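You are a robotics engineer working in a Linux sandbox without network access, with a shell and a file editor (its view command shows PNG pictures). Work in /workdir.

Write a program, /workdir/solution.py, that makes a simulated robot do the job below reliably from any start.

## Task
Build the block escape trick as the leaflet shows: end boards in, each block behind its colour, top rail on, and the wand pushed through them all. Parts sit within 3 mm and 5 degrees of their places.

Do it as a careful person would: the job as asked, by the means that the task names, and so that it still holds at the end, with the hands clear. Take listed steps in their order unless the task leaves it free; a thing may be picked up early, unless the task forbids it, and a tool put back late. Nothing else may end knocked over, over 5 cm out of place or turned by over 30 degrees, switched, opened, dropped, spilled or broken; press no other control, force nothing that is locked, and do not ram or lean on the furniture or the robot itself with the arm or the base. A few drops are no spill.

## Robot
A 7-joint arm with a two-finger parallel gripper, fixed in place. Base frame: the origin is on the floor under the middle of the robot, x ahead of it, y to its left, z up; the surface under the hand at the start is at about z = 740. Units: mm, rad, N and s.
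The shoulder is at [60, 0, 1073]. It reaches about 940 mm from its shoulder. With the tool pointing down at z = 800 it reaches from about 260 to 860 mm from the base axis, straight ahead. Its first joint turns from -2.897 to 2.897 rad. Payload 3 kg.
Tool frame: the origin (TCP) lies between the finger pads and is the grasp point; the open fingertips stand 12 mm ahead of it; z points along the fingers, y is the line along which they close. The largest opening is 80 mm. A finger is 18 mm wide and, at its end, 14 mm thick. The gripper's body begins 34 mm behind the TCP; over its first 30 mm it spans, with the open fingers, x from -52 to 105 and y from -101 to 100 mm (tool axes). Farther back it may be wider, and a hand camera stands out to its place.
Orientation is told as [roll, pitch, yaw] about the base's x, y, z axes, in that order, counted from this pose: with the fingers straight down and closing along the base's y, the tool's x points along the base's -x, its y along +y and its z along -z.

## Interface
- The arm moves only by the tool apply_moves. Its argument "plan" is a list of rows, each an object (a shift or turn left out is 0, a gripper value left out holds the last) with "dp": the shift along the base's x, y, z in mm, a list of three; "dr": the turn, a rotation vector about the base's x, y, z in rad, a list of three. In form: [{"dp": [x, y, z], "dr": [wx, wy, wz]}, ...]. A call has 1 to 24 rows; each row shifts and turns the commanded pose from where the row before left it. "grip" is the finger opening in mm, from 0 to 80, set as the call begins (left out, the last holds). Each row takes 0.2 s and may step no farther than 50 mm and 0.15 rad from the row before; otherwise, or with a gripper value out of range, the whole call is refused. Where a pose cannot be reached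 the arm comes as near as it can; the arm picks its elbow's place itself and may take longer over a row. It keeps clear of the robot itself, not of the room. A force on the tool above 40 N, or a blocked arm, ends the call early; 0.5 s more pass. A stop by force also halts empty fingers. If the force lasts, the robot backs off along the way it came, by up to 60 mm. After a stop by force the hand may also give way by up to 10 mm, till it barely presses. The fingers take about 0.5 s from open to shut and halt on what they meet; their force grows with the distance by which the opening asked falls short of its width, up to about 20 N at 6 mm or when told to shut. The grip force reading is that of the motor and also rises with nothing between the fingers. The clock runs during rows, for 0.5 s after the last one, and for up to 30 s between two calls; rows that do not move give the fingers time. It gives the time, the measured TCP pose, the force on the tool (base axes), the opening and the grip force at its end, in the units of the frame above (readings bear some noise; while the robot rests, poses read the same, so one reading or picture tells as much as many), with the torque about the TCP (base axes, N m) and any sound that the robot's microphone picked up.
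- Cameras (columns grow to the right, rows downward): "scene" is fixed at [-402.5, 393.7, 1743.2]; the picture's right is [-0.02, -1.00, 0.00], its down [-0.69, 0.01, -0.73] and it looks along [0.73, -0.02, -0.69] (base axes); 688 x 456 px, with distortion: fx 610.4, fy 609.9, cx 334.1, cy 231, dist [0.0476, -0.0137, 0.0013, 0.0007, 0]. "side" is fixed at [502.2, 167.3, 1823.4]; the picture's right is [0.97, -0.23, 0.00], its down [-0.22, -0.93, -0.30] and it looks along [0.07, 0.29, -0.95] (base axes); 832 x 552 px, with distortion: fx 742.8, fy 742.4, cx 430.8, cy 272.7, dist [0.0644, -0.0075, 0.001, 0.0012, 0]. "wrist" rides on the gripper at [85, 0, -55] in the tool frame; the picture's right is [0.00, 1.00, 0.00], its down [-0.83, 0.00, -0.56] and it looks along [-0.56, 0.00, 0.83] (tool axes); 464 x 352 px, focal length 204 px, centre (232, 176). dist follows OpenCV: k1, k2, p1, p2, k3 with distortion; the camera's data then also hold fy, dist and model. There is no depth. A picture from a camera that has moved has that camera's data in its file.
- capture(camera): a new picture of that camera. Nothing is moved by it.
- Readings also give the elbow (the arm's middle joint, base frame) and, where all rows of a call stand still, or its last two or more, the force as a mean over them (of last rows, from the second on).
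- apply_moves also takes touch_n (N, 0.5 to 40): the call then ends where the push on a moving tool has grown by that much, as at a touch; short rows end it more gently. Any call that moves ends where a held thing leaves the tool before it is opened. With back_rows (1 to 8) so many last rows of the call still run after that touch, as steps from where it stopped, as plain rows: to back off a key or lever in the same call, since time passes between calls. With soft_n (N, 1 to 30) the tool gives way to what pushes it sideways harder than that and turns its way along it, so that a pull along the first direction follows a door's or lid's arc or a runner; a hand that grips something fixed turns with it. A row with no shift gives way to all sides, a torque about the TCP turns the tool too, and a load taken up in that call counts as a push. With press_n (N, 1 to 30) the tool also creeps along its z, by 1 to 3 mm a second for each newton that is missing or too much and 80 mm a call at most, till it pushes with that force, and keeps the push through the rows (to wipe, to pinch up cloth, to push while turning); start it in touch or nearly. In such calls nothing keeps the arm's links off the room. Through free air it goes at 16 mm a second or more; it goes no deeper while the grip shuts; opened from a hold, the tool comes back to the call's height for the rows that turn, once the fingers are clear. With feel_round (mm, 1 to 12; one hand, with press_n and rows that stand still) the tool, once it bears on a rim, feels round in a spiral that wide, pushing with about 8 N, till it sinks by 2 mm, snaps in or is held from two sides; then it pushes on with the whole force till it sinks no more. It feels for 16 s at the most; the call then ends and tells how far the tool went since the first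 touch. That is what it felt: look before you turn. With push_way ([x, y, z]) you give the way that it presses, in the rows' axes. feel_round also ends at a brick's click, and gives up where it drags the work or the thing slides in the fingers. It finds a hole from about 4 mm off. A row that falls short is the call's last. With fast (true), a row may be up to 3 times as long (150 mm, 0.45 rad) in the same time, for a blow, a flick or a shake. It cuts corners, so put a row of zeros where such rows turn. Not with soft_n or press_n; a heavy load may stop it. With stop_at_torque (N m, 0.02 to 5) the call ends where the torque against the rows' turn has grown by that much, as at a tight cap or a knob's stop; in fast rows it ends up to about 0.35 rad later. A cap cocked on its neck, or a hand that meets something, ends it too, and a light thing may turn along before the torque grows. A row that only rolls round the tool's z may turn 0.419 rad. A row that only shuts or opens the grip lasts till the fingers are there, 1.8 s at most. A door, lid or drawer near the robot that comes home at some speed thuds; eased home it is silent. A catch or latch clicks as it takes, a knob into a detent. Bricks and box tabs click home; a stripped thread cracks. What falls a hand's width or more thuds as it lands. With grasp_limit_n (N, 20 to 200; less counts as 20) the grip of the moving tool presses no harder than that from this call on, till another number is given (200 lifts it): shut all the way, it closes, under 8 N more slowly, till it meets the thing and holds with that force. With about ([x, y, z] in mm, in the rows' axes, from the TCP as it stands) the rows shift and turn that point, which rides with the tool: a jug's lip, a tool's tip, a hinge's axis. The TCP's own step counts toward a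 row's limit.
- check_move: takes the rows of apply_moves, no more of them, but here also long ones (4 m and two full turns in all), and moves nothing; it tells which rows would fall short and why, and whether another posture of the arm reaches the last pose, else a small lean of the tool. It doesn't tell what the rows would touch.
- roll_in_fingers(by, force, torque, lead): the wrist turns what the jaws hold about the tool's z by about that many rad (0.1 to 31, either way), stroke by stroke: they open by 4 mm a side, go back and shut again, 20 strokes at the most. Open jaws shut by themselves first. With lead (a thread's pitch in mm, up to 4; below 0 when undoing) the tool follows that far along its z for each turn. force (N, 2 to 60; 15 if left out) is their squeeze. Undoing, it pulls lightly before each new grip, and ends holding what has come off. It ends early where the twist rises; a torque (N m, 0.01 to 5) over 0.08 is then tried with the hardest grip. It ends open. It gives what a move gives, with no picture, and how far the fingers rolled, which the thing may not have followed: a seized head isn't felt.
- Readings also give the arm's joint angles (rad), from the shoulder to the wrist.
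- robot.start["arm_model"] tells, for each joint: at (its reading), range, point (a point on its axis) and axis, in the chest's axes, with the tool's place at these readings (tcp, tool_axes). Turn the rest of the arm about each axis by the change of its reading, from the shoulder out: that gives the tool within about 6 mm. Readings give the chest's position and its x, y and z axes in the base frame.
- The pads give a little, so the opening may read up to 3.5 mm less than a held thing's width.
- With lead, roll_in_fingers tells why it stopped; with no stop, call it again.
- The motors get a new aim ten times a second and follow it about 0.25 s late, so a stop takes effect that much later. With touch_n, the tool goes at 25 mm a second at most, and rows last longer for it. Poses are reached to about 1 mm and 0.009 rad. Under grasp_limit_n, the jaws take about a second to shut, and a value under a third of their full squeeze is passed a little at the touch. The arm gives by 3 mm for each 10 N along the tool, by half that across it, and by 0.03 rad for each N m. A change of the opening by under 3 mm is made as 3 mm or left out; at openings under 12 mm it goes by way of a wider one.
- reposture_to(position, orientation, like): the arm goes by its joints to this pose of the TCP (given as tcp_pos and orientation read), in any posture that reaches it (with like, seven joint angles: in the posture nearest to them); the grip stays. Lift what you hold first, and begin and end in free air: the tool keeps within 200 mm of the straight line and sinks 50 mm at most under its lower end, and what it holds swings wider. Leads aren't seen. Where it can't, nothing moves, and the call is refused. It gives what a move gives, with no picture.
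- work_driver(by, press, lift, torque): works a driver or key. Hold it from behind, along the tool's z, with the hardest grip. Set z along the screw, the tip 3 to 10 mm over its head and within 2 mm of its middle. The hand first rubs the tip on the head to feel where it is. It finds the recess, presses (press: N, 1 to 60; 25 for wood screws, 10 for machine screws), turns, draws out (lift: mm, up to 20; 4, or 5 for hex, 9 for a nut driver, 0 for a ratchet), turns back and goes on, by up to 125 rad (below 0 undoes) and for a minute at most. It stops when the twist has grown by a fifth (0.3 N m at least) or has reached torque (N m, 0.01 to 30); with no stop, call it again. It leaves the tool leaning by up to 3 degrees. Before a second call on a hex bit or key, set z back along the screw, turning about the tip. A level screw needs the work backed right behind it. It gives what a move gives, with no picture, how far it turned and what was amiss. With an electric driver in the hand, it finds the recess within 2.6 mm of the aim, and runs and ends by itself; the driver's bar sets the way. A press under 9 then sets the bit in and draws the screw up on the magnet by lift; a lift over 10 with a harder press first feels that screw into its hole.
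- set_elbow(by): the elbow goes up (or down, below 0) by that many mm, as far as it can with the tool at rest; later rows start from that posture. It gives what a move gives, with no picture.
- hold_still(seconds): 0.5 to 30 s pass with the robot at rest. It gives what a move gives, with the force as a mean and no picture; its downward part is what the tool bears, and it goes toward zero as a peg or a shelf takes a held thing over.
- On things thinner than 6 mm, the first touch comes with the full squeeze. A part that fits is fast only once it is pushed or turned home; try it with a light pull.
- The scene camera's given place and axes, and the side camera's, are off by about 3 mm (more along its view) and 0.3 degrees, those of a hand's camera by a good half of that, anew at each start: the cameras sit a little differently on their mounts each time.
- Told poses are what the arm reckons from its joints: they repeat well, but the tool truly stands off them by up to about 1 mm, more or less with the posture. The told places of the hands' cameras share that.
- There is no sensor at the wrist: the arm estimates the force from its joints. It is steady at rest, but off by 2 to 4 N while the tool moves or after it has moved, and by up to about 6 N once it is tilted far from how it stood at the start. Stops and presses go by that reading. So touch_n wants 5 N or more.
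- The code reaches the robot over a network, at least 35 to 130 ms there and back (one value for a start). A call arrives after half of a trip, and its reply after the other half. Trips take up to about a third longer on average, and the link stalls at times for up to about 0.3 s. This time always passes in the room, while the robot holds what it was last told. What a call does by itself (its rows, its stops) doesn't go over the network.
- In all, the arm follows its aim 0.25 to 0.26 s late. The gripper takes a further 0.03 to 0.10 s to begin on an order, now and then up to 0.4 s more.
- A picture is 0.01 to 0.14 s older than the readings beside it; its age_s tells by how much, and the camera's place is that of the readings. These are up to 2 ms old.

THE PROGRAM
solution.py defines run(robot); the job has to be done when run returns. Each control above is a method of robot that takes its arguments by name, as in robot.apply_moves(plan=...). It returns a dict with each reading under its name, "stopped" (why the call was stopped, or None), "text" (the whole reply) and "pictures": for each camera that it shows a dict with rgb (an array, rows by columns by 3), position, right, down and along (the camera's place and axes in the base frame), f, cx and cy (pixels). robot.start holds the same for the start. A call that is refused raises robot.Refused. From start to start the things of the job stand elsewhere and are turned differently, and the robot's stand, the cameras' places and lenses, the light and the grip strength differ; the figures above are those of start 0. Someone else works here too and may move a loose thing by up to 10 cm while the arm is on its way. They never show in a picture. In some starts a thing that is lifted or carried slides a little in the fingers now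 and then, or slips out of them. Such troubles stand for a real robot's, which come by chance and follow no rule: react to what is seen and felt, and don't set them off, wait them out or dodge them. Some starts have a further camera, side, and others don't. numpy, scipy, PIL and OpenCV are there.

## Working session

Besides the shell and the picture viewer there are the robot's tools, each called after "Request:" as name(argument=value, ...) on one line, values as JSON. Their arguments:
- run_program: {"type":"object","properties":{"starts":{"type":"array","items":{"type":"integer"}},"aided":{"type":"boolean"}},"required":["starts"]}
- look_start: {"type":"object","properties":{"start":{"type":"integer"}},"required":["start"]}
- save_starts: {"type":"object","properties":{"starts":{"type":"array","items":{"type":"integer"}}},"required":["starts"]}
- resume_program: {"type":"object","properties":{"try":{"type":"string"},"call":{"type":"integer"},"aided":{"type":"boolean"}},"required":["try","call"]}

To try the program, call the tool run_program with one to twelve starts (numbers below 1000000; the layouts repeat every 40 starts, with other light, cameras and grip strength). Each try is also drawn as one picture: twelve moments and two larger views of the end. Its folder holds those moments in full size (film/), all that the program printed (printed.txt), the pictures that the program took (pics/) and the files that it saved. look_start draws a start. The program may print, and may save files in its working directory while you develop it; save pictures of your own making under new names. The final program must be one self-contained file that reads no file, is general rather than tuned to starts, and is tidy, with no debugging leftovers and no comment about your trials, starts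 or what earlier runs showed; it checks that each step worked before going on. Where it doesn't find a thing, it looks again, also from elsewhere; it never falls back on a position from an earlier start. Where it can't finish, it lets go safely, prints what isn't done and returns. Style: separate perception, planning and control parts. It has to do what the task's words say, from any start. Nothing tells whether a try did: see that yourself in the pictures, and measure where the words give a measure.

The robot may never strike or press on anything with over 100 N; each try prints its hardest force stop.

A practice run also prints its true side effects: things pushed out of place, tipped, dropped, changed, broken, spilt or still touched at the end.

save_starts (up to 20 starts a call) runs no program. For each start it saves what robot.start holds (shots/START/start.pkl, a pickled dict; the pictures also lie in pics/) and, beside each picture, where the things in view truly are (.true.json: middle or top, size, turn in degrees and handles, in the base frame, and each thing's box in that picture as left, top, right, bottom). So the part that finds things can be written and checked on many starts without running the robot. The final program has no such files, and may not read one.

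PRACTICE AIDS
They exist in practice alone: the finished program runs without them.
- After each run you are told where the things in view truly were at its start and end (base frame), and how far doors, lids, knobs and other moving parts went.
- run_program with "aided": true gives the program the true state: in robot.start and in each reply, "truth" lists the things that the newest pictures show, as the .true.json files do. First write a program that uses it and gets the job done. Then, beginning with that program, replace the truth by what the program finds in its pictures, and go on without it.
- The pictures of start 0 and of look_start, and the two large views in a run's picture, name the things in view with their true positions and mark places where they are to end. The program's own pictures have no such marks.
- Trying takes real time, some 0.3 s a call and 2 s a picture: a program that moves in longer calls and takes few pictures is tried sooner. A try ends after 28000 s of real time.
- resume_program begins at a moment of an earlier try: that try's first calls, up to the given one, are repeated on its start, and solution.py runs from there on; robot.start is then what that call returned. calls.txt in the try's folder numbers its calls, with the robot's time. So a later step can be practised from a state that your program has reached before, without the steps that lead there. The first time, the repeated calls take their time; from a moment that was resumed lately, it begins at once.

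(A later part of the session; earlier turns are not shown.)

```bash
cd /workdir && cat src/30_planning.py
```

```text
# ======================================================================================
# Planning
# ======================================================================================

SHOULDER = np.array([60.0, 0.0])
COLUMN = (Boxes.rod(TABLE, 930, 82) + Boxes.rod(930, 1250, 135)).at(shift(*SHOULDER) @ turn(-Y * QUARTER))
ROOM = COLUMN + Boxes.spanning((-1500, 1500, -1500, 1500, TABLE - 100, TABLE), (-400, 60, -100, 100, TABLE, 1250))
STANDOFF, LIFT, RELEASE = 70.0, 45.0, 9.0
CRUISE, SURVEY_CLEAR = TABLE + 125, TABLE + 335
MOST_LEAN = 57 * DEG


def polar(poses):
    """Poses of the tool as radius, azimuth, height, yaw against the azimuth, pitch and roll."""
    out = poses[..., :2, 3] - SHOULDER
    azimuth = np.arctan2(out[..., 1], out[..., 0])
    axes = poses @ TOOL_DOWN
    twist = wrap(np.arctan2(axes[..., 1, 0], axes[..., 0, 0]) - azimuth - 45 * DEG) + 45 * DEG
    pitch, roll = -np.arcsin(np.clip(axes[..., 2, 0], -1, 1)), np.arctan2(axes[..., 2, 1], axes[..., 2, 2])
    return np.stack([np.linalg.norm(out, axis=-1), azimuth, poses[..., 2, 3], twist, pitch, roll], -1)


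def from_polar(rows):
    return np.array([tool_pose([*(SHOULDER + radius * np.array([np.cos(azimuth), np.sin(azimuth)])), z],
                               azimuth + twist, pitch, roll) for radius, azimuth, z, twist, pitch, roll in rows])


def moved(poses, offsets):
    result = np.array(poses)
    result[..., :3, 3] += offsets
    return result


def lean(tools):
    return np.arccos(np.clip(-tools[..., 2, 2], -1, 1))


def effort(starts, goals):
    """A small cost of going from poses to others, by which a plan that is under way is kept."""
    change = np.abs(polar(goals) - polar(starts))
    return 0.1 * change[..., 3] + 0.5 * (change @ (1, 600, 1, 100, 100, 100) > 25)


def outward(point):
    """The azimuth of a point as seen from the shoulder."""
    return np.arctan2(*(point[:2] - SHOULDER)[::-1])


def heading_of(picture):
    """The azimuth of the place on the table that a fixed camera looks at."""
    eye, along = np.array(picture['position']), np.array(picture['along'])
    return np.arctan2(*(eye + along * (TABLE - eye[2]) / along[2])[1::-1])


def survey_sweeps(heading):
    """Poses from which the camera looks straight down from high up: a first sweep, and two for a second look."""
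    def pose(azimuth, radius):
        azimuth = heading + azimuth * DEG
        tool = tool_pose((0, 0, 0), azimuth + QUARTER, CAMERA_TILT)
        return moved(tool, (radius * np.cos(azimuth), radius * np.sin(azimuth), 1170) - (tool @ CAMERA_MOUNT)[:3, 3])

    return [[pose(azimuth, radius) for azimuth in azimuths]
            for radius, azimuths in ((650, (-32, -5, 22, 48)), (560, (62, 35, 8, -19)), (690, (-50, -20, 10, 40)))]


class Reach:
    """The arm's kinematics, with its elbow up."""

    def __init__(self, model, chest, home):
        self.points, self.axes = carry(chest, model['point']), unit(np.array(model['axis']) @ chest[:3, :3].T)
        self.home, self.at = home, np.array(model['at'])
        self.low, self.high = np.array(model['range']).T
        self.low[3], self.high[3], self.low[5] = 0.72, 3.0, 0.1

    def forward(self, angles):
        poses = np.tile(np.eye(4), (len(angles), 1, 1))
        axes, points = [], []
        for axis, point, change in zip(self.axes, self.points, (angles - self.at).T):
            axes.append(poses[:, :3, :3] @ axis)
            points.append(poses[:, :3, :3] @ point + poses[:, :3, 3])
            link = np.tile(np.eye(4), (len(angles), 1, 1))
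            link[:, :3, :3] = Rotation.from_rotvec(np.outer(change, axis)).as_matrix()
            link[:, :3, 3] = point - link[:, :3, :3] @ point
            poses = poses @ link
        poses = poses @ self.home
        return poses, np.concatenate([np.cross(axes, poses[:, :3, 3] - points) / 300, axes], 2).transpose(1, 2, 0)

    def margin(self, goals):
        """How far the joints stay from their limits at these poses; below 0 where one is out of reach."""
        change = polar(goals) - polar(self.home)
        angles = np.tile([self.at[0], 0.3, 0, 1.9, 0, 0.9, self.at[6]], (len(goals), 1))
        angles[:, 0] += change[:, 1]
        angles[:, 6] -= change[:, 3]
        for _ in range(14):
            poses, jacobian = self.forward(angles)
            jacobian[:, :, 2] = 0
            turns = Rotation.from_matrix(goals[:, :3, :3] @ poses[:, :3, :3].transpose(0, 2, 1)).as_rotvec()
            miss = np.hstack([(goals - poses)[:, :3, 3] / 300, turns])
            across = jacobian.transpose(0, 2, 1)
            step = (across @ np.linalg.solve(jacobian @ across + 1e-3 * np.eye(6), miss[..., None]))[..., 0]
            angles += step / np.maximum(1, 2 * np.abs(step).max(1, keepdims=True))
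            angles[:, 3] = np.maximum(angles[:, 3], 0.6)
        margin = np.minimum(angles - self.low, self.high - angles).min(1)
        return np.where(np.linalg.norm(miss, axis=1) < 0.005, margin, -1.0)


GRASP = np.dtype([('pose', 'f8', (4, 4)), ('width', 'f8'), ('cost', 'f8')])


def both_ways(*amounts):
    return sorted({way * amount for amount in amounts for way in (-1, 1)})


def pinches(axis, width, point, depths, cost=0.0, pitches=(0, 10, 20, 35, 45)):
    """Poses of the tool in a part's frame that close along an axis; depths tell how far the TCP stays back."""
    square = np.roll(axis, 1)
    angles = sorted({(quarter + pitch) % 360 for quarter in (0, 90, 180, 270) for pitch in both_ways(*pitches)})
    found = []
    for angle, way, (depth, extra) in itertools.product(angles, (-1, 1), depths.items()):
        ahead = turn(axis * angle * DEG)[:3, :3] @ square
        found.append((frame(np.cross(way * axis, ahead), way * axis, ahead, point) @ shift(z=-depth), width, cost + extra))
    return np.array(found, GRASP)


def rolled(grasps, roll):
    """The grasps, turned about the part's length by so many degrees."""
    grasps = grasps.copy()
    grasps['pose'] = turn(X * roll * DEG) @ grasps['pose']
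    return grasps


def clear_of(shape, grasps):
    grasps = np.concatenate(grasps)
    return grasps[HAND_BODY.clearance(grasps['pose'], shape.solids) > 5]


def block_grasps(shape):
    depths = {6: 0.0, 9: 0.6, 3: 0.6}
    return clear_of(shape, [pinches(axis, CUBE, 0 * X, depths, cost) for axis, cost in ((X, 1.5), (Y, 0), (Z, 0))])


def board_grasps():
    return clear_of(BOARD, [pinches(X, 12, 7 * Z, {2: 0.0, 6: 0.5}), pinches(Y, 44, 3 * Z, {3: 1.0, 8: 1.3})])


def rail_grasps():
    """The rail is best held near its middle, with the camera over a mortise; a grasp across its edges adds reach."""
    groups = []
    for x, roll in itertools.product(both_ways(0, 30, 50, 64, 108, 120), both_ways(0, 4, 8, 11, 13, 15)):
        depths = {4: 0.0, 6.5: 0.5} if not roll else {5: 0.0, 8: 0.8}
        group = pinches(Y, 38 + 0.15 * abs(roll), x * X, depths, 0.4 * abs(roll) + 2 * bool(roll), (0, 10, 20, 30))
        towards = x * np.sign(group['pose'][:, 0, 0])
        group['cost'] += (abs(x) / 66) ** 3 + 1.5 * (towards < 45)
        groups.append(rolled(group[np.abs(group['pose'][:, 2, 2]) > 0.75], roll))
    return clear_of(RAIL, groups)


def wand_grasps(offsets, rolls, depths, price):
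    groups = [pinches(Y, 12, x * X, depths, price * x ** 2, (0, 10, 20, 30)) for x in both_ways(*offsets)]
    return clear_of(WAND, [rolled(group[group['pose'][:, 2, 2] < -0.8], roll) for group in groups for roll in rolls])


GRASPS = {BOARD: board_grasps(), RAIL: rail_grasps(), **{shape: block_grasps(shape) for shape in BLOCKS.values()},
          WAND: wand_grasps((5, 30, 60, 110), both_ways(0, 10, 20, 30), {4: 0.0}, 80 ** -2)}
PUSHING_GRASPS = wand_grasps((30, 60, 90, 115, 130, 139, 143, 146), both_ways(0, 5, 10, 20), {4: 0.0, 7.5: 0.6}, 0)


class Load:
    """A thing in the hand, and the grasp that holds it."""

    def __init__(self, thing, grasp):
        self.thing, self.grasp = thing, grasp.copy()

    def allow_for(self, error):
        """Takes in that part of the tool's error in grasping which the closing fingers do not take out."""
        move, spin = difference(np.eye(4), error)
        self.grasp['pose'] = self.grasp['pose'] @ shift(move[0], 0, move[2]) @ turn(Y * spin[1])

    def pose(self, tool):
        return tool @ inverse(self.grasp['pose'])

    def solids(self):
        return self.thing.shape.solids.at(self.pose(np.eye(4)))


def body(gap, load):
    """The hand and what it holds, in the tool frame."""
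    hand = HAND_BODY + fingers(gap)
    return hand + load.solids() if load else hand


class Place:
    """Where a part is to be let go: a pose in the frame of an anchor, or of the base without one.

    The part comes in straight from hover mm back, and is between the walls that take it for the last entry mm.
    It may stop short by the leeway.
    """

    def __init__(self, anchor, local, hover, entry, leeway=2.2, back=Z, cost=0.0):
        self.anchor, self.local, self.local_back = anchor, local, back
        self.hover, self.entry, self.leeway, self.cost, self.misses = hover, entry, leeway, cost, 0

    @property
    def pose(self):
        return self.anchor.pose @ self.local if self.anchor else self.local

    @property
    def back(self):
        return self.anchor.pose[:3, :3] @ self.local_back if self.anchor else self.local_back


def assign_places(scene):
    """Gives each part its places on the plinth, and returns the parts in the leaflet's steps."""
    plinth, colours = scene.plinth, scene.dot_colours()
    slots = [Place(plinth, shift(way * SLOT_X, 0, BOARD_Z), hover=45, entry=12) for way in (-1, 1)]
    for board in scene.boards:
        board.places = slots
    for x, colour in zip(POCKET_X, colours):
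        scene.blocks[colour].places = [Place(plinth, shift(x, 0, BLOCK_Z), hover=48, entry=5)]
    scene.rail.places = [Place(plinth, shift(z=RAIL_Z), hover=28, entry=13.5)]
    scene.wand.places = [Place(plinth, shift(way * out, 0, BLOCK_Z), hover=SLOT_X + 28 + WAND_END - out,
                               entry=SLOT_X + 6 + WAND_END - out, leeway=30, back=way * X, cost=out / 40 - 0.5 * way)
                         for way in (-1, 1) for out in (93, 123, 153, 183)]
    blocks = list(scene.blocks.values())
    return [scene.boards, blocks[:3], blocks[3:], [scene.rail], [scene.wand]]


class Planner:
    def __init__(self, scene, reach):
        self.scene, self.reach = scene, reach
        self.failed = []

    def obstacles(self, *without):
        """The room and the things in it; those that are only roughly known are taken as larger."""
        rough = (self.scene.basket, self.scene.leaflet)
        bulky = sum((t.shape.solids.at(t.pose).grown(5) for t in rough if t.pose is not None), ROOM)
        return bulky + self.scene.solids(*rough, *without)

    def failures(self, poses):
        """How often the hand has failed to get to each of these poses."""
        return sum((np.abs((poses - pose) * (60, 60, 60, 1)).max((-1, -2)) < 8 for pose in self.failed), np.zeros(poses.shape[:-2]))

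    def strain(self, stops, widths, wider, obstacles):
        """How awkward each row of tool poses is, with the fingers wider by each of some amounts; infinite if it cannot be."""
        base = 2.5 * lean(stops[:, 0]) + 3 * lean(stops[:, 0]) ** 2 + 2.0 * self.failures(stops).max(1)
        cost = np.tile(base, (len(wider), 1))

        def charge(rows, chosen, measure, least, ample, price):
            chosen = chosen & np.isfinite(rows).any(0)
            if chosen.any():
                room = measure(stops[chosen].reshape(-1, 4, 4)).reshape(-1, stops.shape[1]).min(1)
                lack = np.maximum(ample - room, 0) / (ample - least)
                rows[:, chosen] += np.where(room < least, np.inf, price * (lack + 2 * lack ** 4))

        for (k, extra), width in itertools.product(enumerate(wider), np.unique(widths)):
            charge(cost[k:k + 1], widths == width, lambda poses: fingers(width, extra).clearance(poses, obstacles, 4.0), 0, 4, 1.2)
        charge(cost, True, lambda poses: HAND_BODY.clearance(poses, obstacles, 10.0), 1, 10, 1.2)
        charge(cost, True, self.reach.margin, 0, 0.15, 0.6)
        return cost

    def picking(self, thing, pose, grasps):
        """The cost of each grasp on a thing that lies at a pose, and the best opening for it."""
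        tools, wider = pose @ grasps['pose'], np.array([14, 9, 6])
        stops = np.stack([tools @ shift(z=-back) for back in (0, 25, STANDOFF)] + [moved(tools, LIFT * Z)], 1)
        costs = self.strain(stops, grasps['width'], wider, self.obstacles(thing)) + 0.1 * (14 - wider[:, None])
        return costs.min(0) + grasps['cost'], grasps['width'] + wider[costs.argmin(0)]

    def is_free(self, thing, place):
        scene, solids = self.scene, thing.shape.solids
        return (all(part.seat is not place for part in scene.seated())
                and solids.clearance(place.pose, scene.solids(thing, *scene.seated(), *scene.furniture))[0] > 0
                and solids.clearance(moved(place.pose, place.back * place.hover), self.obstacles(thing))[0] > 3)

    def placing(self, thing, places, grasps, grace=0.0):
        """For each grasp: the least cost of letting the thing go at one of the places, which, and the tool's pose."""
        obstacles, symmetries = self.obstacles(thing).grown(-grace), np.array(thing.shape.symmetries)
        best, which, goals = np.full(len(grasps), np.inf), np.zeros(len(grasps), int), np.zeros((len(grasps), 4, 4))
        for index, place in enumerate(places):
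            tools = place.pose @ symmetries[:, None] @ grasps['pose']
            way, grasp = np.nonzero(lean(tools) < (33 * DEG if thing.shape is WAND else MOST_LEAN))
            if not len(way) or not self.is_free(thing, place):
                continue
            tools = tools[way, grasp]
            hovers = moved(tools, place.back * place.hover)
            stops = np.stack([tools, (tools + hovers) / 2, hovers, moved(hovers, LIFT * Z), tools @ shift(z=-STANDOFF)], 1)
            cost = (self.strain(stops, grasps['width'][grasp], [RELEASE], obstacles)[0] + place.cost
                    + effort(thing.pose @ grasps['pose'][grasp], hovers))
            for k in np.nonzero(np.isfinite(cost))[0]:
                if cost[k] < best[grasp[k]]:
                    best[grasp[k]], which[grasp[k]], goals[grasp[k]] = cost[k], index, tools[k]
        return best, which, goals

    def good_grasps(self, thing, pose, grasps, hand):
        """Those of the grasps that can be made on the thing at a pose, the easiest first, with costs and openings."""
        grasps = grasps[lean(pose @ grasps['pose']) < MOST_LEAN]
        cost, gaps = self.picking(thing, pose, grasps)
        cost += effort(hand, pose @ grasps['pose'] @ shift(z=-STANDOFF))
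        order = np.argsort(cost)[:min(np.isfinite(cost).sum(), 240)]
        return grasps[order], cost[order], gaps[order]

    def grasp(self, thing, hand, direct=True, indirect=True):
        """The grasp and the opening by which to take a part to its place or, failing that, to a spare place."""
        grasps, cost, gaps = self.good_grasps(thing, thing.pose, GRASPS[thing.shape], hand)
        if direct and len(grasps):
            total = cost + self.placing(thing, thing.places, grasps)[0]
            if np.isfinite(total.min()):
                return grasps[total.argmin()], gaps[total.argmin()]
        spare = self.spare_place(thing, grasps, cost) if indirect and len(grasps) else None
        return spare and (grasps[spare[1]], gaps[spare[1]])

    def hindrance(self, thing, hand):
        """A loose part that keeps the thing from being taken to its place, and that can be moved itself."""
        for part in sorted(self.scene.loose(thing), key=lambda p: apart(p.pose, thing.pose)[0]):
            pose, part.pose = part.pose, None
            helps = self.grasp(thing, hand)
            part.pose = pose
            if helps and self.grasp(part, hand, direct=False):
                return part
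        return None

    def spare_poses(self, thing):
        """Ways to set a thing down on bare table, those that are near and have room first."""
        shape, places = thing.shape, workplace(45)
        places = places[np.abs(np.linalg.norm(places - SHOULDER, axis=1) - 530) < 150]
        poses = resting_poses(shape, places[self.scene.bare_table(places, 50)], shape.radius / 4, shape.rests)
        ends = poses[:, None, :2, 3] + shape.solids.corners()[[0, 7]] @ poses[:, :2, :3].transpose(0, 2, 1)
        poses = poses[self.scene.bare_table(ends.reshape(-1, 2), 25).reshape(-1, 2).all(1)]
        room = shape.solids.clearance(poses, self.scene.solids(thing), 60.0)
        cost = np.linalg.norm(poses[:, :2, 3] - thing.pose[:2, 3], axis=1) - 6 * room
        return poses[[k for k in np.argsort(cost) if room[k] > 25]]

    def spare_place(self, thing, grasps, costs):
        """A place on the table from which the part can go on to its own, and which of the grasps serves it best."""
        onward = GRASPS[thing.shape].copy()
        onward['cost'] += self.placing(thing, thing.places, onward)[0]
        onward = onward[np.argsort(onward['cost'])[:min(np.isfinite(onward['cost']).sum(), 80)]]
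        poses = self.spare_poses(thing)
        poses = poses[(lean(poses[:, None] @ onward['pose']) < MOST_LEAN).any(1)]
        found = []
        for pose in poses[:90]:
            places = [Place(None, moved(pose, rise * Z), hover=LIFT, entry=0, leeway=8, cost=rise) for rise in (0, 4, 8, 12)]
            cost, which, _ = self.placing(thing, places, grasps)
            best = (costs + cost).argmin()
            if np.isfinite(cost[best]):
                usable = onward[lean(pose @ onward['pose']) < MOST_LEAN]
                total = (costs + cost)[best] + self.picking(thing, pose, usable)[0].min()
                found += [(total, places[which[best]], best)] if np.isfinite(total) else []
            if len(found) == 8:
                break
        return min(found, key=lambda f: f[0])[1:] if found else None

    def place(self, load, places):
        """At which of the places to let go of the load, and the tool's pose there; at need the fingers may graze."""
        for grace in (0.0, 1.0):
            cost, which, goals = self.placing(load.thing, places, load.grasp[None], grace)
            if np.isfinite(cost[0]):
                return places[which[0]], goals[0]
        return None

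    def stroke(self, wand, hand):
        """For the wand that is part way in: a grasp on its free end, the opening, and the shift to push it by."""
        way_home = -self.scene.wand_offset() * self.scene.plinth.pose[:3, 0]
        grasps, cost, gaps = self.good_grasps(wand, wand.pose, PUSHING_GRASPS, hand)
        options = []
        for share in np.linspace(1, 0.2, 5) if len(grasps) else ():
            tools = moved(wand.pose @ grasps['pose'], share * way_home)
            stops = np.stack([tools, moved(tools, -share * way_home / 2), tools @ shift(z=-STANDOFF)], 1)
            total = cost + self.strain(stops, grasps['width'], [RELEASE], self.obstacles(wand))[0]
            total += np.sqrt(1 - share) * (8 + 30 / np.linalg.norm(share * way_home))
            options += [(total.min(), total.argmin(), share)] if np.isfinite(total.min()) else []
        if not options:
            return None
        _, best, share = min(options)
        return grasps[best], gaps[best], share * way_home

    def viewpoint(self, target, distance, yaw, slant, load):
        """A pose from which the camera sees the target well, about from that distance, side and slant."""
        options = np.array(list(itertools.product(np.arange(-170, 181, 10) * DEG, (-22, -10, 0, 12, 25), (1, 1.3, 1.7, 2.3))))
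        towards = unit(np.array([-np.sin(25 * DEG), 0.5 if load else 0.0, np.cos(25 * DEG)]))
        tools = np.array([tool_pose(target, yaw + side, pitch * DEG)
                          @ shift(*(-CAMERA_MOUNT[:3, 3] - towards * distance * scale)) for side, pitch, scale in options])
        cost = np.abs(options[:, 0]) + 2 * np.abs((25 - options[:, 1]) * DEG - slant) + 2 * options[:, 2]
        cost += 2 * self.failures(tools)
        obstacles = self.obstacles(load and load.thing)
        tall = self.scene.solids(*self.scene.parts, self.scene.plinth, self.scene.block_tray, self.scene.wand_tray)
        cost += 3 * tall.hide((tools @ CAMERA_MOUNT)[:, :3, 3], np.asarray(target, float))
        fine = (body(MAX_GAP, load).clearance(tools, obstacles) > 20) & (self.reach.margin(tools) > 0.08)
        fine &= tools[:, 2, 3] > CRUISE - 25
        return tools[fine][cost[fine].argmin()] if fine.any() else None

    def path(self, start, goal, gap, load):
        """Poses that lead from one to another, over and round the things between, or None."""
        a, b = polar(start), polar(goal)
        routes = [[a, b]] if apart(start, goal)[0] < 60 or min(a[2], b[2]) > CRUISE else []
        for rise, radii, steep in itertools.product((-30, 0, 40, 90, 160), ((0, 999), (400, 640), (400, 500)), (0, 70)):
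            top = max(a[2], b[2], CRUISE + rise) + max(rise, 0) / 2
            out, back = ([end, [*end[:2], min(end[2] + steep, top), *end[3:]], [np.clip(end[0], *radii), end[1], top, *end[3:]]]
                         for end in (a, b))
            routes.append(out + back[::-1])
        obstacles, hand = self.obstacles(load and load.thing), body(gap, load)
        least = min(6, hand.clearance([start, goal], obstacles).min() - 1)
        rated = []
        for route in routes:
            rows = [a]
            for p, q in zip(np.array(route), np.array(route[1:])):
                run = np.linalg.norm((q - p)[:3] * (1, max(p[0], q[0]), 1))
                spin = np.linalg.norm([(q - p)[1] + (q - p)[3], *(q - p)[4:]])
                rows += list(np.linspace(p, q, int(np.ceil(max(run / 36, spin / 0.13))) + 1)[1:])
            poses = from_polar(rows + [b] * (len(rows) == 1))
            room = hand.clearance(poses, obstacles, 28.0)
            if room.min() > least:
                low = np.maximum(CRUISE - poses[:, 2, 3], 0) / 30
                rated.append((len(poses) + low.sum() + 6 * (((28 - room) / 14) ** 2).sum(), poses))
        for _, poses in sorted(rated, key=lambda r: r[0]):
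            if len(poses) < 3 or self.reach.margin(poses[1:-1]).min() > -0.02:
                return poses[1:]
        return None
```

```bash
cd /workdir && cat src/40_control.py
```

```text
# ======================================================================================
# Control
# ======================================================================================

TOUCH, GENTLY = 7.0, 2.5
WAND_SLACK = 1.4
NUDGES = 1.5 * np.array([(0, 0), (0, 0), (1, 0), (-1, 0), (0, 1), (0, -1), (1, 1), (-1, -1), (1, -1), (-1, 1)])


class Setback(Exception):
    """A step went wrong in a way that a new look and a new try may mend."""


class Trouble(Exception):
    """The job cannot be finished."""


class Arm:
    """The robot's controls, in terms of poses."""

    def __init__(self, robot):
        self.robot = robot
        self.read(robot.start)
        self.aim = self.pose

    def read(self, reply):
        self.pose = tool_pose(reply['tcp_pos'], *reply['orientation'][::-1])
        self.gap, self.joints = reply['finger_gap'], reply['joint angles']

    def call(self, control, **arguments):
        """Runs a control that moves, and tells whether it ran to its end."""
        try:
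            reply = control(**arguments)
        except self.robot.Refused as refusal:
            raise Setback(f'a move was refused ({refusal})') from refusal
        self.read(reply)
        done = not reply['stopped'] and 'out of reach' not in reply['text']
        if not done:
            self.aim = self.pose
        return done

    def follow(self, poses, step=48.0, **options):
        """Goes through the poses in straight lines; tells whether it got to the last."""
        rows = []
        for pose in poses:
            move, spin = difference(self.aim, pose)
            count = int(max(np.linalg.norm(move) / step, np.linalg.norm(spin) / 0.145)) + 1
            rows += [{'dp': (move / count).tolist(), 'dr': (spin / count).tolist()}] * count
            self.aim = pose
        return all(self.call(self.robot.apply_moves, plan=rows[k:k + 24], **options) for k in range(0, len(rows), 24))

    def feel(self, pose, step=5.0):
        """Goes slowly towards a pose, and stops at a touch."""
        return self.follow([pose], step=step, touch_n=TOUCH)

    def feel_round(self, way):
        """Presses lightly that way, and feels round for an opening where the load bears on a rim."""
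        self.call(self.robot.apply_moves, plan=[{'dp': [0, 0, 0]}] * 2, press_n=6, feel_round=2, push_way=way.tolist())
        self.aim = self.pose

    def settle(self, goal, back, lever):
        """Takes out the error across the way back, also that of a point as far from the tool as the lever."""
        for _ in range(3):
            move, spin = difference(self.pose, goal)
            move -= back * (move @ back)
            if np.linalg.norm(move) + lever * np.linalg.norm(spin) < 0.8:
                break
            aim = displaced(self.aim, 0.6 * move, 0.6 * spin)
            self.follow([moved(aim, 4 * back), aim])

    def grip(self, gap):
        self.follow([self.aim] * 3, grip=float(gap))

    def holds(self, width):
        return -5.0 < self.gap - width < 3.0

    def raise_elbow(self):
        if abs(self.joints[2]) > 0.6:
            self.call(self.robot.set_elbow, by=400)

    def picture(self):
        return self.robot.capture(camera='wrist')['pictures']['wrist']


class Builder:
    """Does the job, step by step, and checks each step."""

    def __init__(self, robot):
        start = robot.start
        self.arm, self.scene, self.load = Arm(robot), Scene(), None
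        chest = frame(*start['chest axes'], start['chest position'])
        self.planner = Planner(self.scene, Reach(start['arm_model'], chest, self.arm.pose))
        self.heading = heading_of(start['pictures']['scene'])

    # ---------------------------------------------------------------- moving and looking

    def move(self, poses, **options):
        if not self.arm.follow(poses, **options):
            if not self.has_slipped():
                self.planner.failed.append(poses[-1])
            raise Setback('the arm was stopped on its way')

    def travel(self, goal, gap=None):
        path = self.planner.path(self.arm.aim, goal, max(gap or 0, self.arm.gap), self.load)
        if path is None:
            self.planner.failed.append(goal)
            raise Setback('there is no clear way')
        self.move([*path, goal], **({'grip': float(gap)} if gap else {}))

    def look(self, held=Boxes()):
        if self.load:
            self.load.thing.pose = self.load.pose(self.arm.pose)
        return View(self.arm.picture(), self.arm.pose, self.arm.gap, self.scene.mount, self.scene.cast, held)

    def look_at(self, target, distance, yaws, slant=32 * DEG):
        """Views of a target, with the camera facing about these ways."""
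        views = []
        for yaw in yaws:
            pose = self.planner.viewpoint(target, distance, yaw, slant, self.load)
            if pose is not None:
                self.travel(pose)
                views.append(self.look(self.load.solids() if self.load else Boxes()))
        return views

    def has_slipped(self):
        return self.load is not None and not self.arm.holds(self.load.grasp['width'])

    def persist(self, action, *arguments, tries=4):
        """Runs an action till it goes through without a setback."""
        for _ in range(tries):
            try:
                return action(*arguments)
            except Setback as setback:
                reason = setback
                with contextlib.suppress(Setback):
                    self.recover()
        raise Trouble(reason)

    def recover(self):
        """Notes a load that has slipped out, and brings the hand up into the open."""
        arm = self.arm
        if self.has_slipped():
            self.load.thing.lose(self.load.pose(arm.pose)[:3, 3])
            self.load = None
        elif self.load and self.load.thing.seat:
            self.let_go(self.load.thing.pose)
        if arm.aim[2, 3] < CRUISE - 30:
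            arm.feel(moved(arm.aim, (CRUISE - 30 - arm.aim[2, 3]) * Z))
        arm.raise_elbow()

    # ---------------------------------------------------------------- finding the things

    def survey(self):
        """Looks over the table from above, and finds the large things."""
        scene = self.scene
        self.move([moved(self.arm.aim, max(SURVEY_CLEAR - self.arm.aim[2, 3], 0) * Z)])
        views = []
        for sweep in survey_sweeps(self.heading):
            for pose in sweep:
                self.travel(pose)
                views.append(self.look())
            scene.take_overview(views)
            if all([thing.pose is not None or scene.locate(thing, views) for thing in scene.furniture]):
                break
        if scene.plinth.pose is None:
            raise Trouble('the plinth was not found')

    def calibrate(self):
        """Looks at the plinth from all sides, to learn its place and how the camera sits on the hand."""
        scene = self.scene
        centre = scene.plinth.pose[:3, 3]
        views = self.look_at(centre, 170, outward(centre) + np.array([2, 1, 0, -1]) * QUARTER)
        if not scene.calibrate(views):
            self.hunt(scene.plinth)
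            raise Setback('the plinth is not where it was seen')
        for thing in scene.furniture[1:]:
            if thing.pose is not None:
                scene.adopt(thing, [thing.pose], scene.overview + views)

    def find_parts(self):
        scene = self.scene
        for tray, parts in ((scene.wand_tray, scene.parts[-2:]), (scene.block_tray, scene.parts[:-2])):
            centre = (scene.plinth if tray.pose is None else tray).pose[:3, 3]
            sides = outward(centre) + np.array([-45, 45]) * DEG
            views = scene.overview if tray is scene.wand_tray else self.look_at(centre, 230, sides)
            for part in parts:
                part.lose(centre)
                scene.locate(part, views, centre, 60 if tray is scene.wand_tray else 140)
        self.find_lost_parts()

    def find_lost_parts(self):
        for part in self.scene.parts:
            if part.pose is None:
                self.hunt(part)
                part.seat = self.scene.seat_of(part, part.pose)

    def hunt(self, thing):
        """Looks for a thing round where it was last known to be, then farther and farther off."""
        scene = self.scene
        last = thing.whereabouts if thing.pose is None else thing.pose[:2, 3]
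        tiles = sorted(workplace(190), key=lambda tile: np.linalg.norm(tile - last))
        twist = np.clip(polar(self.arm.aim)[3] / DEG - 40, -90, 20)
        for turned, centre in [(0, last), (90, last)] + [(45, tile) for tile in tiles[:14]]:
            sides = outward(centre) + (np.array([0, 80]) + twist + turned) * DEG
            views = self.look_at(np.append(centre, TABLE + 15), 180 + thing.shape.radius, sides)
            scene.refresh([scene.block_tray, scene.wand_tray] + scene.loose(thing, self.load and self.load.thing), views)
            if views and scene.locate(thing, views, centre):
                return
        raise Trouble(f'the {thing.name} was not found')

    def sight_load(self, view):
        if self.has_slipped():
            raise Setback(f'the {self.load.thing.name} slipped out')
        if self.scene.track_held(self.load.thing, view):
            self.load.grasp['pose'] = inverse(self.load.thing.pose) @ view.tool

    def check(self, parts, views):
        """Notes which of the parts the views show in their places."""
        scene = self.scene
        for part in parts:
            if scene.track(part, views):
                part.seat = scene.seat_of(part, part.pose)
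            else:
                part.lose(part.pose[:3, 3])

    def inspect(self, parts):
        """Checks the parts from both sides of the plinth; with the wand in, from beyond its ends."""
        plinth, views = self.scene.plinth, []
        out, skew = (WAND_END, 35 * DEG) if self.scene.wand.seat else (0, 0)
        sides = [(way, yaw_of(plinth.pose) + way * QUARTER + skew) for way in (-1, 1)]
        for way, yaw in sorted(sides, key=lambda side: abs(wrap(side[1] - yaw_of(self.arm.aim @ TOOL_DOWN)))):
            views += self.look_at(carry(plinth.pose, (way * out, 0, BLOCK_Z)), 190 - out / 3, [yaw], slant=45 * DEG)
        if not self.scene.track_plinth(views):
            self.hunt(plinth)
        self.check(parts, views)

    # ---------------------------------------------------------------- taking hold

    def approach(self, thing, plan):
        """Brings the open hand in front of a grasp that was planned on a look from there; returns that plan."""
        scene = self.scene
        for looks in range(5):
            chosen = plan(thing, self.arm.aim)
            if chosen is None:
                return None
            standoff = thing.pose @ chosen[0]['pose'] @ shift(z=-STANDOFF)
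            distance, angle = apart(standoff, self.arm.aim)
            if looks and distance < 20 and angle < 12 * DEG:
                return chosen
            self.travel(standoff, chosen[1])
            view = self.look()
            if thing.seat:
                scene.track_plinth([view])
            if not scene.track(thing, [view]):
                thing.lose(thing.pose[:3, 3])
                raise Setback(f'the {thing.name} is not where it was')
            scene.refresh(scene.loose(thing), [view])
        raise Setback(f'the {thing.name} could not be made out well')

    def seize(self, thing, grasp, gap):
        tool = thing.pose @ grasp['pose']
        standoff = tool @ shift(z=-STANDOFF)
        self.move([standoff, tool @ shift(z=-30)], step=25.0, grip=float(gap))
        self.arm.feel(tool)
        if apart(self.arm.pose, tool)[0] < 3.0:
            self.arm.grip(0)
            if self.arm.holds(grasp['width']):
                self.load = Load(thing, grasp)
                self.load.allow_for(inverse(tool) @ self.arm.pose)
                return
            self.arm.grip(gap)
        self.planner.failed.append(tool)
        self.arm.follow([standoff], step=15.0)
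        raise Setback(f'the {thing.name} could not be gripped')

    def fetch(self, thing, direct):
        """Takes up a part; tells whether there was a grasp for it."""
        chosen = self.approach(thing, lambda part, hand: self.planner.grasp(part, hand, direct))
        if chosen:
            self.seize(thing, *chosen)
            thing.views = []
            raised = moved(self.arm.aim, LIFT * Z)
            self.move([moved(self.arm.aim, 15 * Z)], step=8.0)
            self.move([raised], step=15.0)
        return bool(chosen)

    # ---------------------------------------------------------------- setting down

    def present(self, places):
        """Brings the load in front of one of the places; returns it, and the tool's pose for letting go there."""
        thing, plinth_sought = self.load.thing, False
        for looks in range(6):
            thing.pose = self.load.pose(self.arm.pose)
            chosen = self.planner.place(self.load, places)
            if chosen is None:
                return None
            place, goal = chosen
            hover = moved(goal, place.back * place.hover)
            distance, angle = apart(hover, self.arm.aim)
            if looks and distance < 15 and angle < 10 * DEG:
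                return chosen
            self.travel(hover)
            view = self.look()
            self.sight_load(view)
            if place.anchor and (not self.scene.track_plinth([view]) or place.misses == 3) and not plinth_sought:
                self.hunt(self.scene.plinth)
                plinth_sought = True
        raise Setback(f'the {thing.name} does not keep still in the fingers')

    def insert(self, place, goal):
        """Guides the load into its place, and makes sure that it went all the way."""
        arm, back, thing = self.arm, place.back, self.load.thing
        across = np.cross(back, place.pose[:3, 1]), place.pose[:3, 1]
        goal = moved(goal, np.dot(NUDGES[place.misses % len(NUDGES)], across))
        hover, mouth = moved(goal, back * place.hover), moved(goal, back * (place.entry + 3))

        def short():
            return (arm.pose - goal)[:3, 3] @ back

        def push():
            arm.feel(moved(arm.aim, -back * (short() + 2.5 * back[2])), step=GENTLY)

        self.move([hover])
        if arm.feel(mouth):
            if place.anchor:
                arm.settle(mouth, back, thing.shape.radius * 0.7)
            push()
        if place.anchor and thing.shape is not WAND:
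            for remedy in (push, push, lambda: arm.feel_round(-back)):
                if place.leeway * 0.7 < short() < place.entry + 4 and not self.has_slipped():
                    remedy()
        if self.has_slipped():
            raise Setback(f'the {thing.name} slipped out')
        if short() > place.leeway:
            place.misses += 1
            arm.follow([hover], step=12.0)
            raise Setback(f'the {thing.name} did not go in')

    def let_go(self, like):
        """Opens the fingers and backs off; the thing is taken to lie as it was held."""
        load, self.load = self.load, None
        load.thing.pose = load.thing.shape.nearest(load.pose(self.arm.pose), like)
        load.thing.views = []
        self.arm.grip(load.grasp['width'] + RELEASE)
        self.move([self.arm.aim @ shift(z=-back) for back in (8, 20, 40, STANDOFF)])

    def deliver(self, direct):
        """Sets the load in its place or, where that cannot be done with this grasp, on a spare place."""
        scene, thing = self.scene, self.load.thing
        chosen = self.present(thing.places) if direct else None
        if chosen is None:
            spare = self.planner.spare_place(thing, self.load.grasp[None], 0)
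            chosen = spare and self.present([spare[0]])
        if chosen is None:
            raise Setback(f'there is nowhere to set the {thing.name} down')
        place = chosen[0]
        self.insert(*chosen)
        self.let_go(place.pose)
        if place.anchor:
            thing.seat, thing.pose = place, scene.in_holes(scene.wand_offset()) if thing is scene.wand else place.pose
            views = [self.look()]
            scene.track_plinth(views)
            self.check([thing], views)
        else:
            Ground().settle(thing.shape, thing.pose[None])

    def push_wand(self):
        """Takes the wand by its free end and pushes it farther in."""
        scene, wand = self.scene, self.scene.wand
        chosen = self.approach(wand, self.planner.stroke)
        if chosen is None:
            wand.lose(wand.pose[:3, 3])
            raise Setback('there is no way to take hold of the wand')
        grasp, gap, way = chosen
        self.seize(wand, grasp, gap)
        level = WAND.nearest(scene.in_holes(scene.wand_offset()), wand.pose) @ grasp['pose']
        self.arm.feel(level)
        self.arm.feel(moved(level, way), step=GENTLY)
        self.let_go(wand.pose)
        wand.pose = scene.in_holes(scene.wand_offset())

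    # ---------------------------------------------------------------- the steps of the job

    def is_done(self, part):
        return part.seat is not None and (part is not self.scene.wand or abs(self.scene.wand_offset()) < WAND_SLACK)

    def carry_on(self, thing):
        """Takes a part one move nearer to its place, or first moves a part that is in its way."""
        if not self.load and not self.fetch(thing, direct=True):
            other = self.planner.hindrance(thing, self.arm.aim)
            if other is None or not self.fetch(other, direct=False):
                thing.lose(thing.pose[:3, 3])
                raise Setback(f'there is no way to take hold of the {thing.name}')
        self.deliver(direct=self.load.thing is thing)

    def install(self, thing):
        for _ in range(12):
            self.find_lost_parts()
            if self.is_done(thing):
                return
            if thing.seat:
                self.push_wand()
            else:
                self.carry_on(thing)
        raise Trouble(f'the {thing.name} could not be brought to its place')

    def assemble(self, steps, inspected):
        """Does the steps in their order, till a look from the sides shows the inspected parts in their places."""
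        for _ in range(4):
            for step in steps:
                while waiting := [part for part in step if not self.is_done(part)]:
                    easy = (p for p in waiting if p.pose is not None and self.planner.grasp(p, self.arm.aim, indirect=False))
                    self.persist(self.install, next(easy, waiting[0]) if len(waiting) > 1 else waiting[0], tries=16)
            self.persist(self.inspect, inspected)
            if all(map(self.is_done, inspected)):
                return
        raise Trouble('the parts do not stay in their places')

    def build(self):
        scene = self.scene
        self.persist(self.survey)
        self.persist(self.calibrate)
        self.persist(self.find_parts)
        steps = assign_places(scene)
        self.assemble(steps[:-2], scene.parts[:-2])
        self.assemble(steps, scene.parts[-4:])

    def give_up(self):
        """Sets down what the hand holds, on a spare place or else right below, and lifts the hand clear."""
        if self.load:
            with contextlib.suppress(Trouble):
                self.persist(lambda: self.load and self.deliver(direct=False), tries=2)
        with contextlib.suppress(Setback):
            if self.load:
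                self.arm.feel(moved(self.arm.aim, (TABLE + 12 - self.arm.aim[2, 3]) * Z))
                self.let_go(self.load.thing.pose)
            self.recover()


def run(robot):
    builder = Builder(robot)
    try:
        builder.build()
    except Trouble as trouble:
        builder.give_up()
        missing = [part.name for part in builder.scene.parts if not builder.is_done(part)]
        print(f'Not finished: {trouble}. Not in place: {", ".join(missing) or "none that is known"}.')
```

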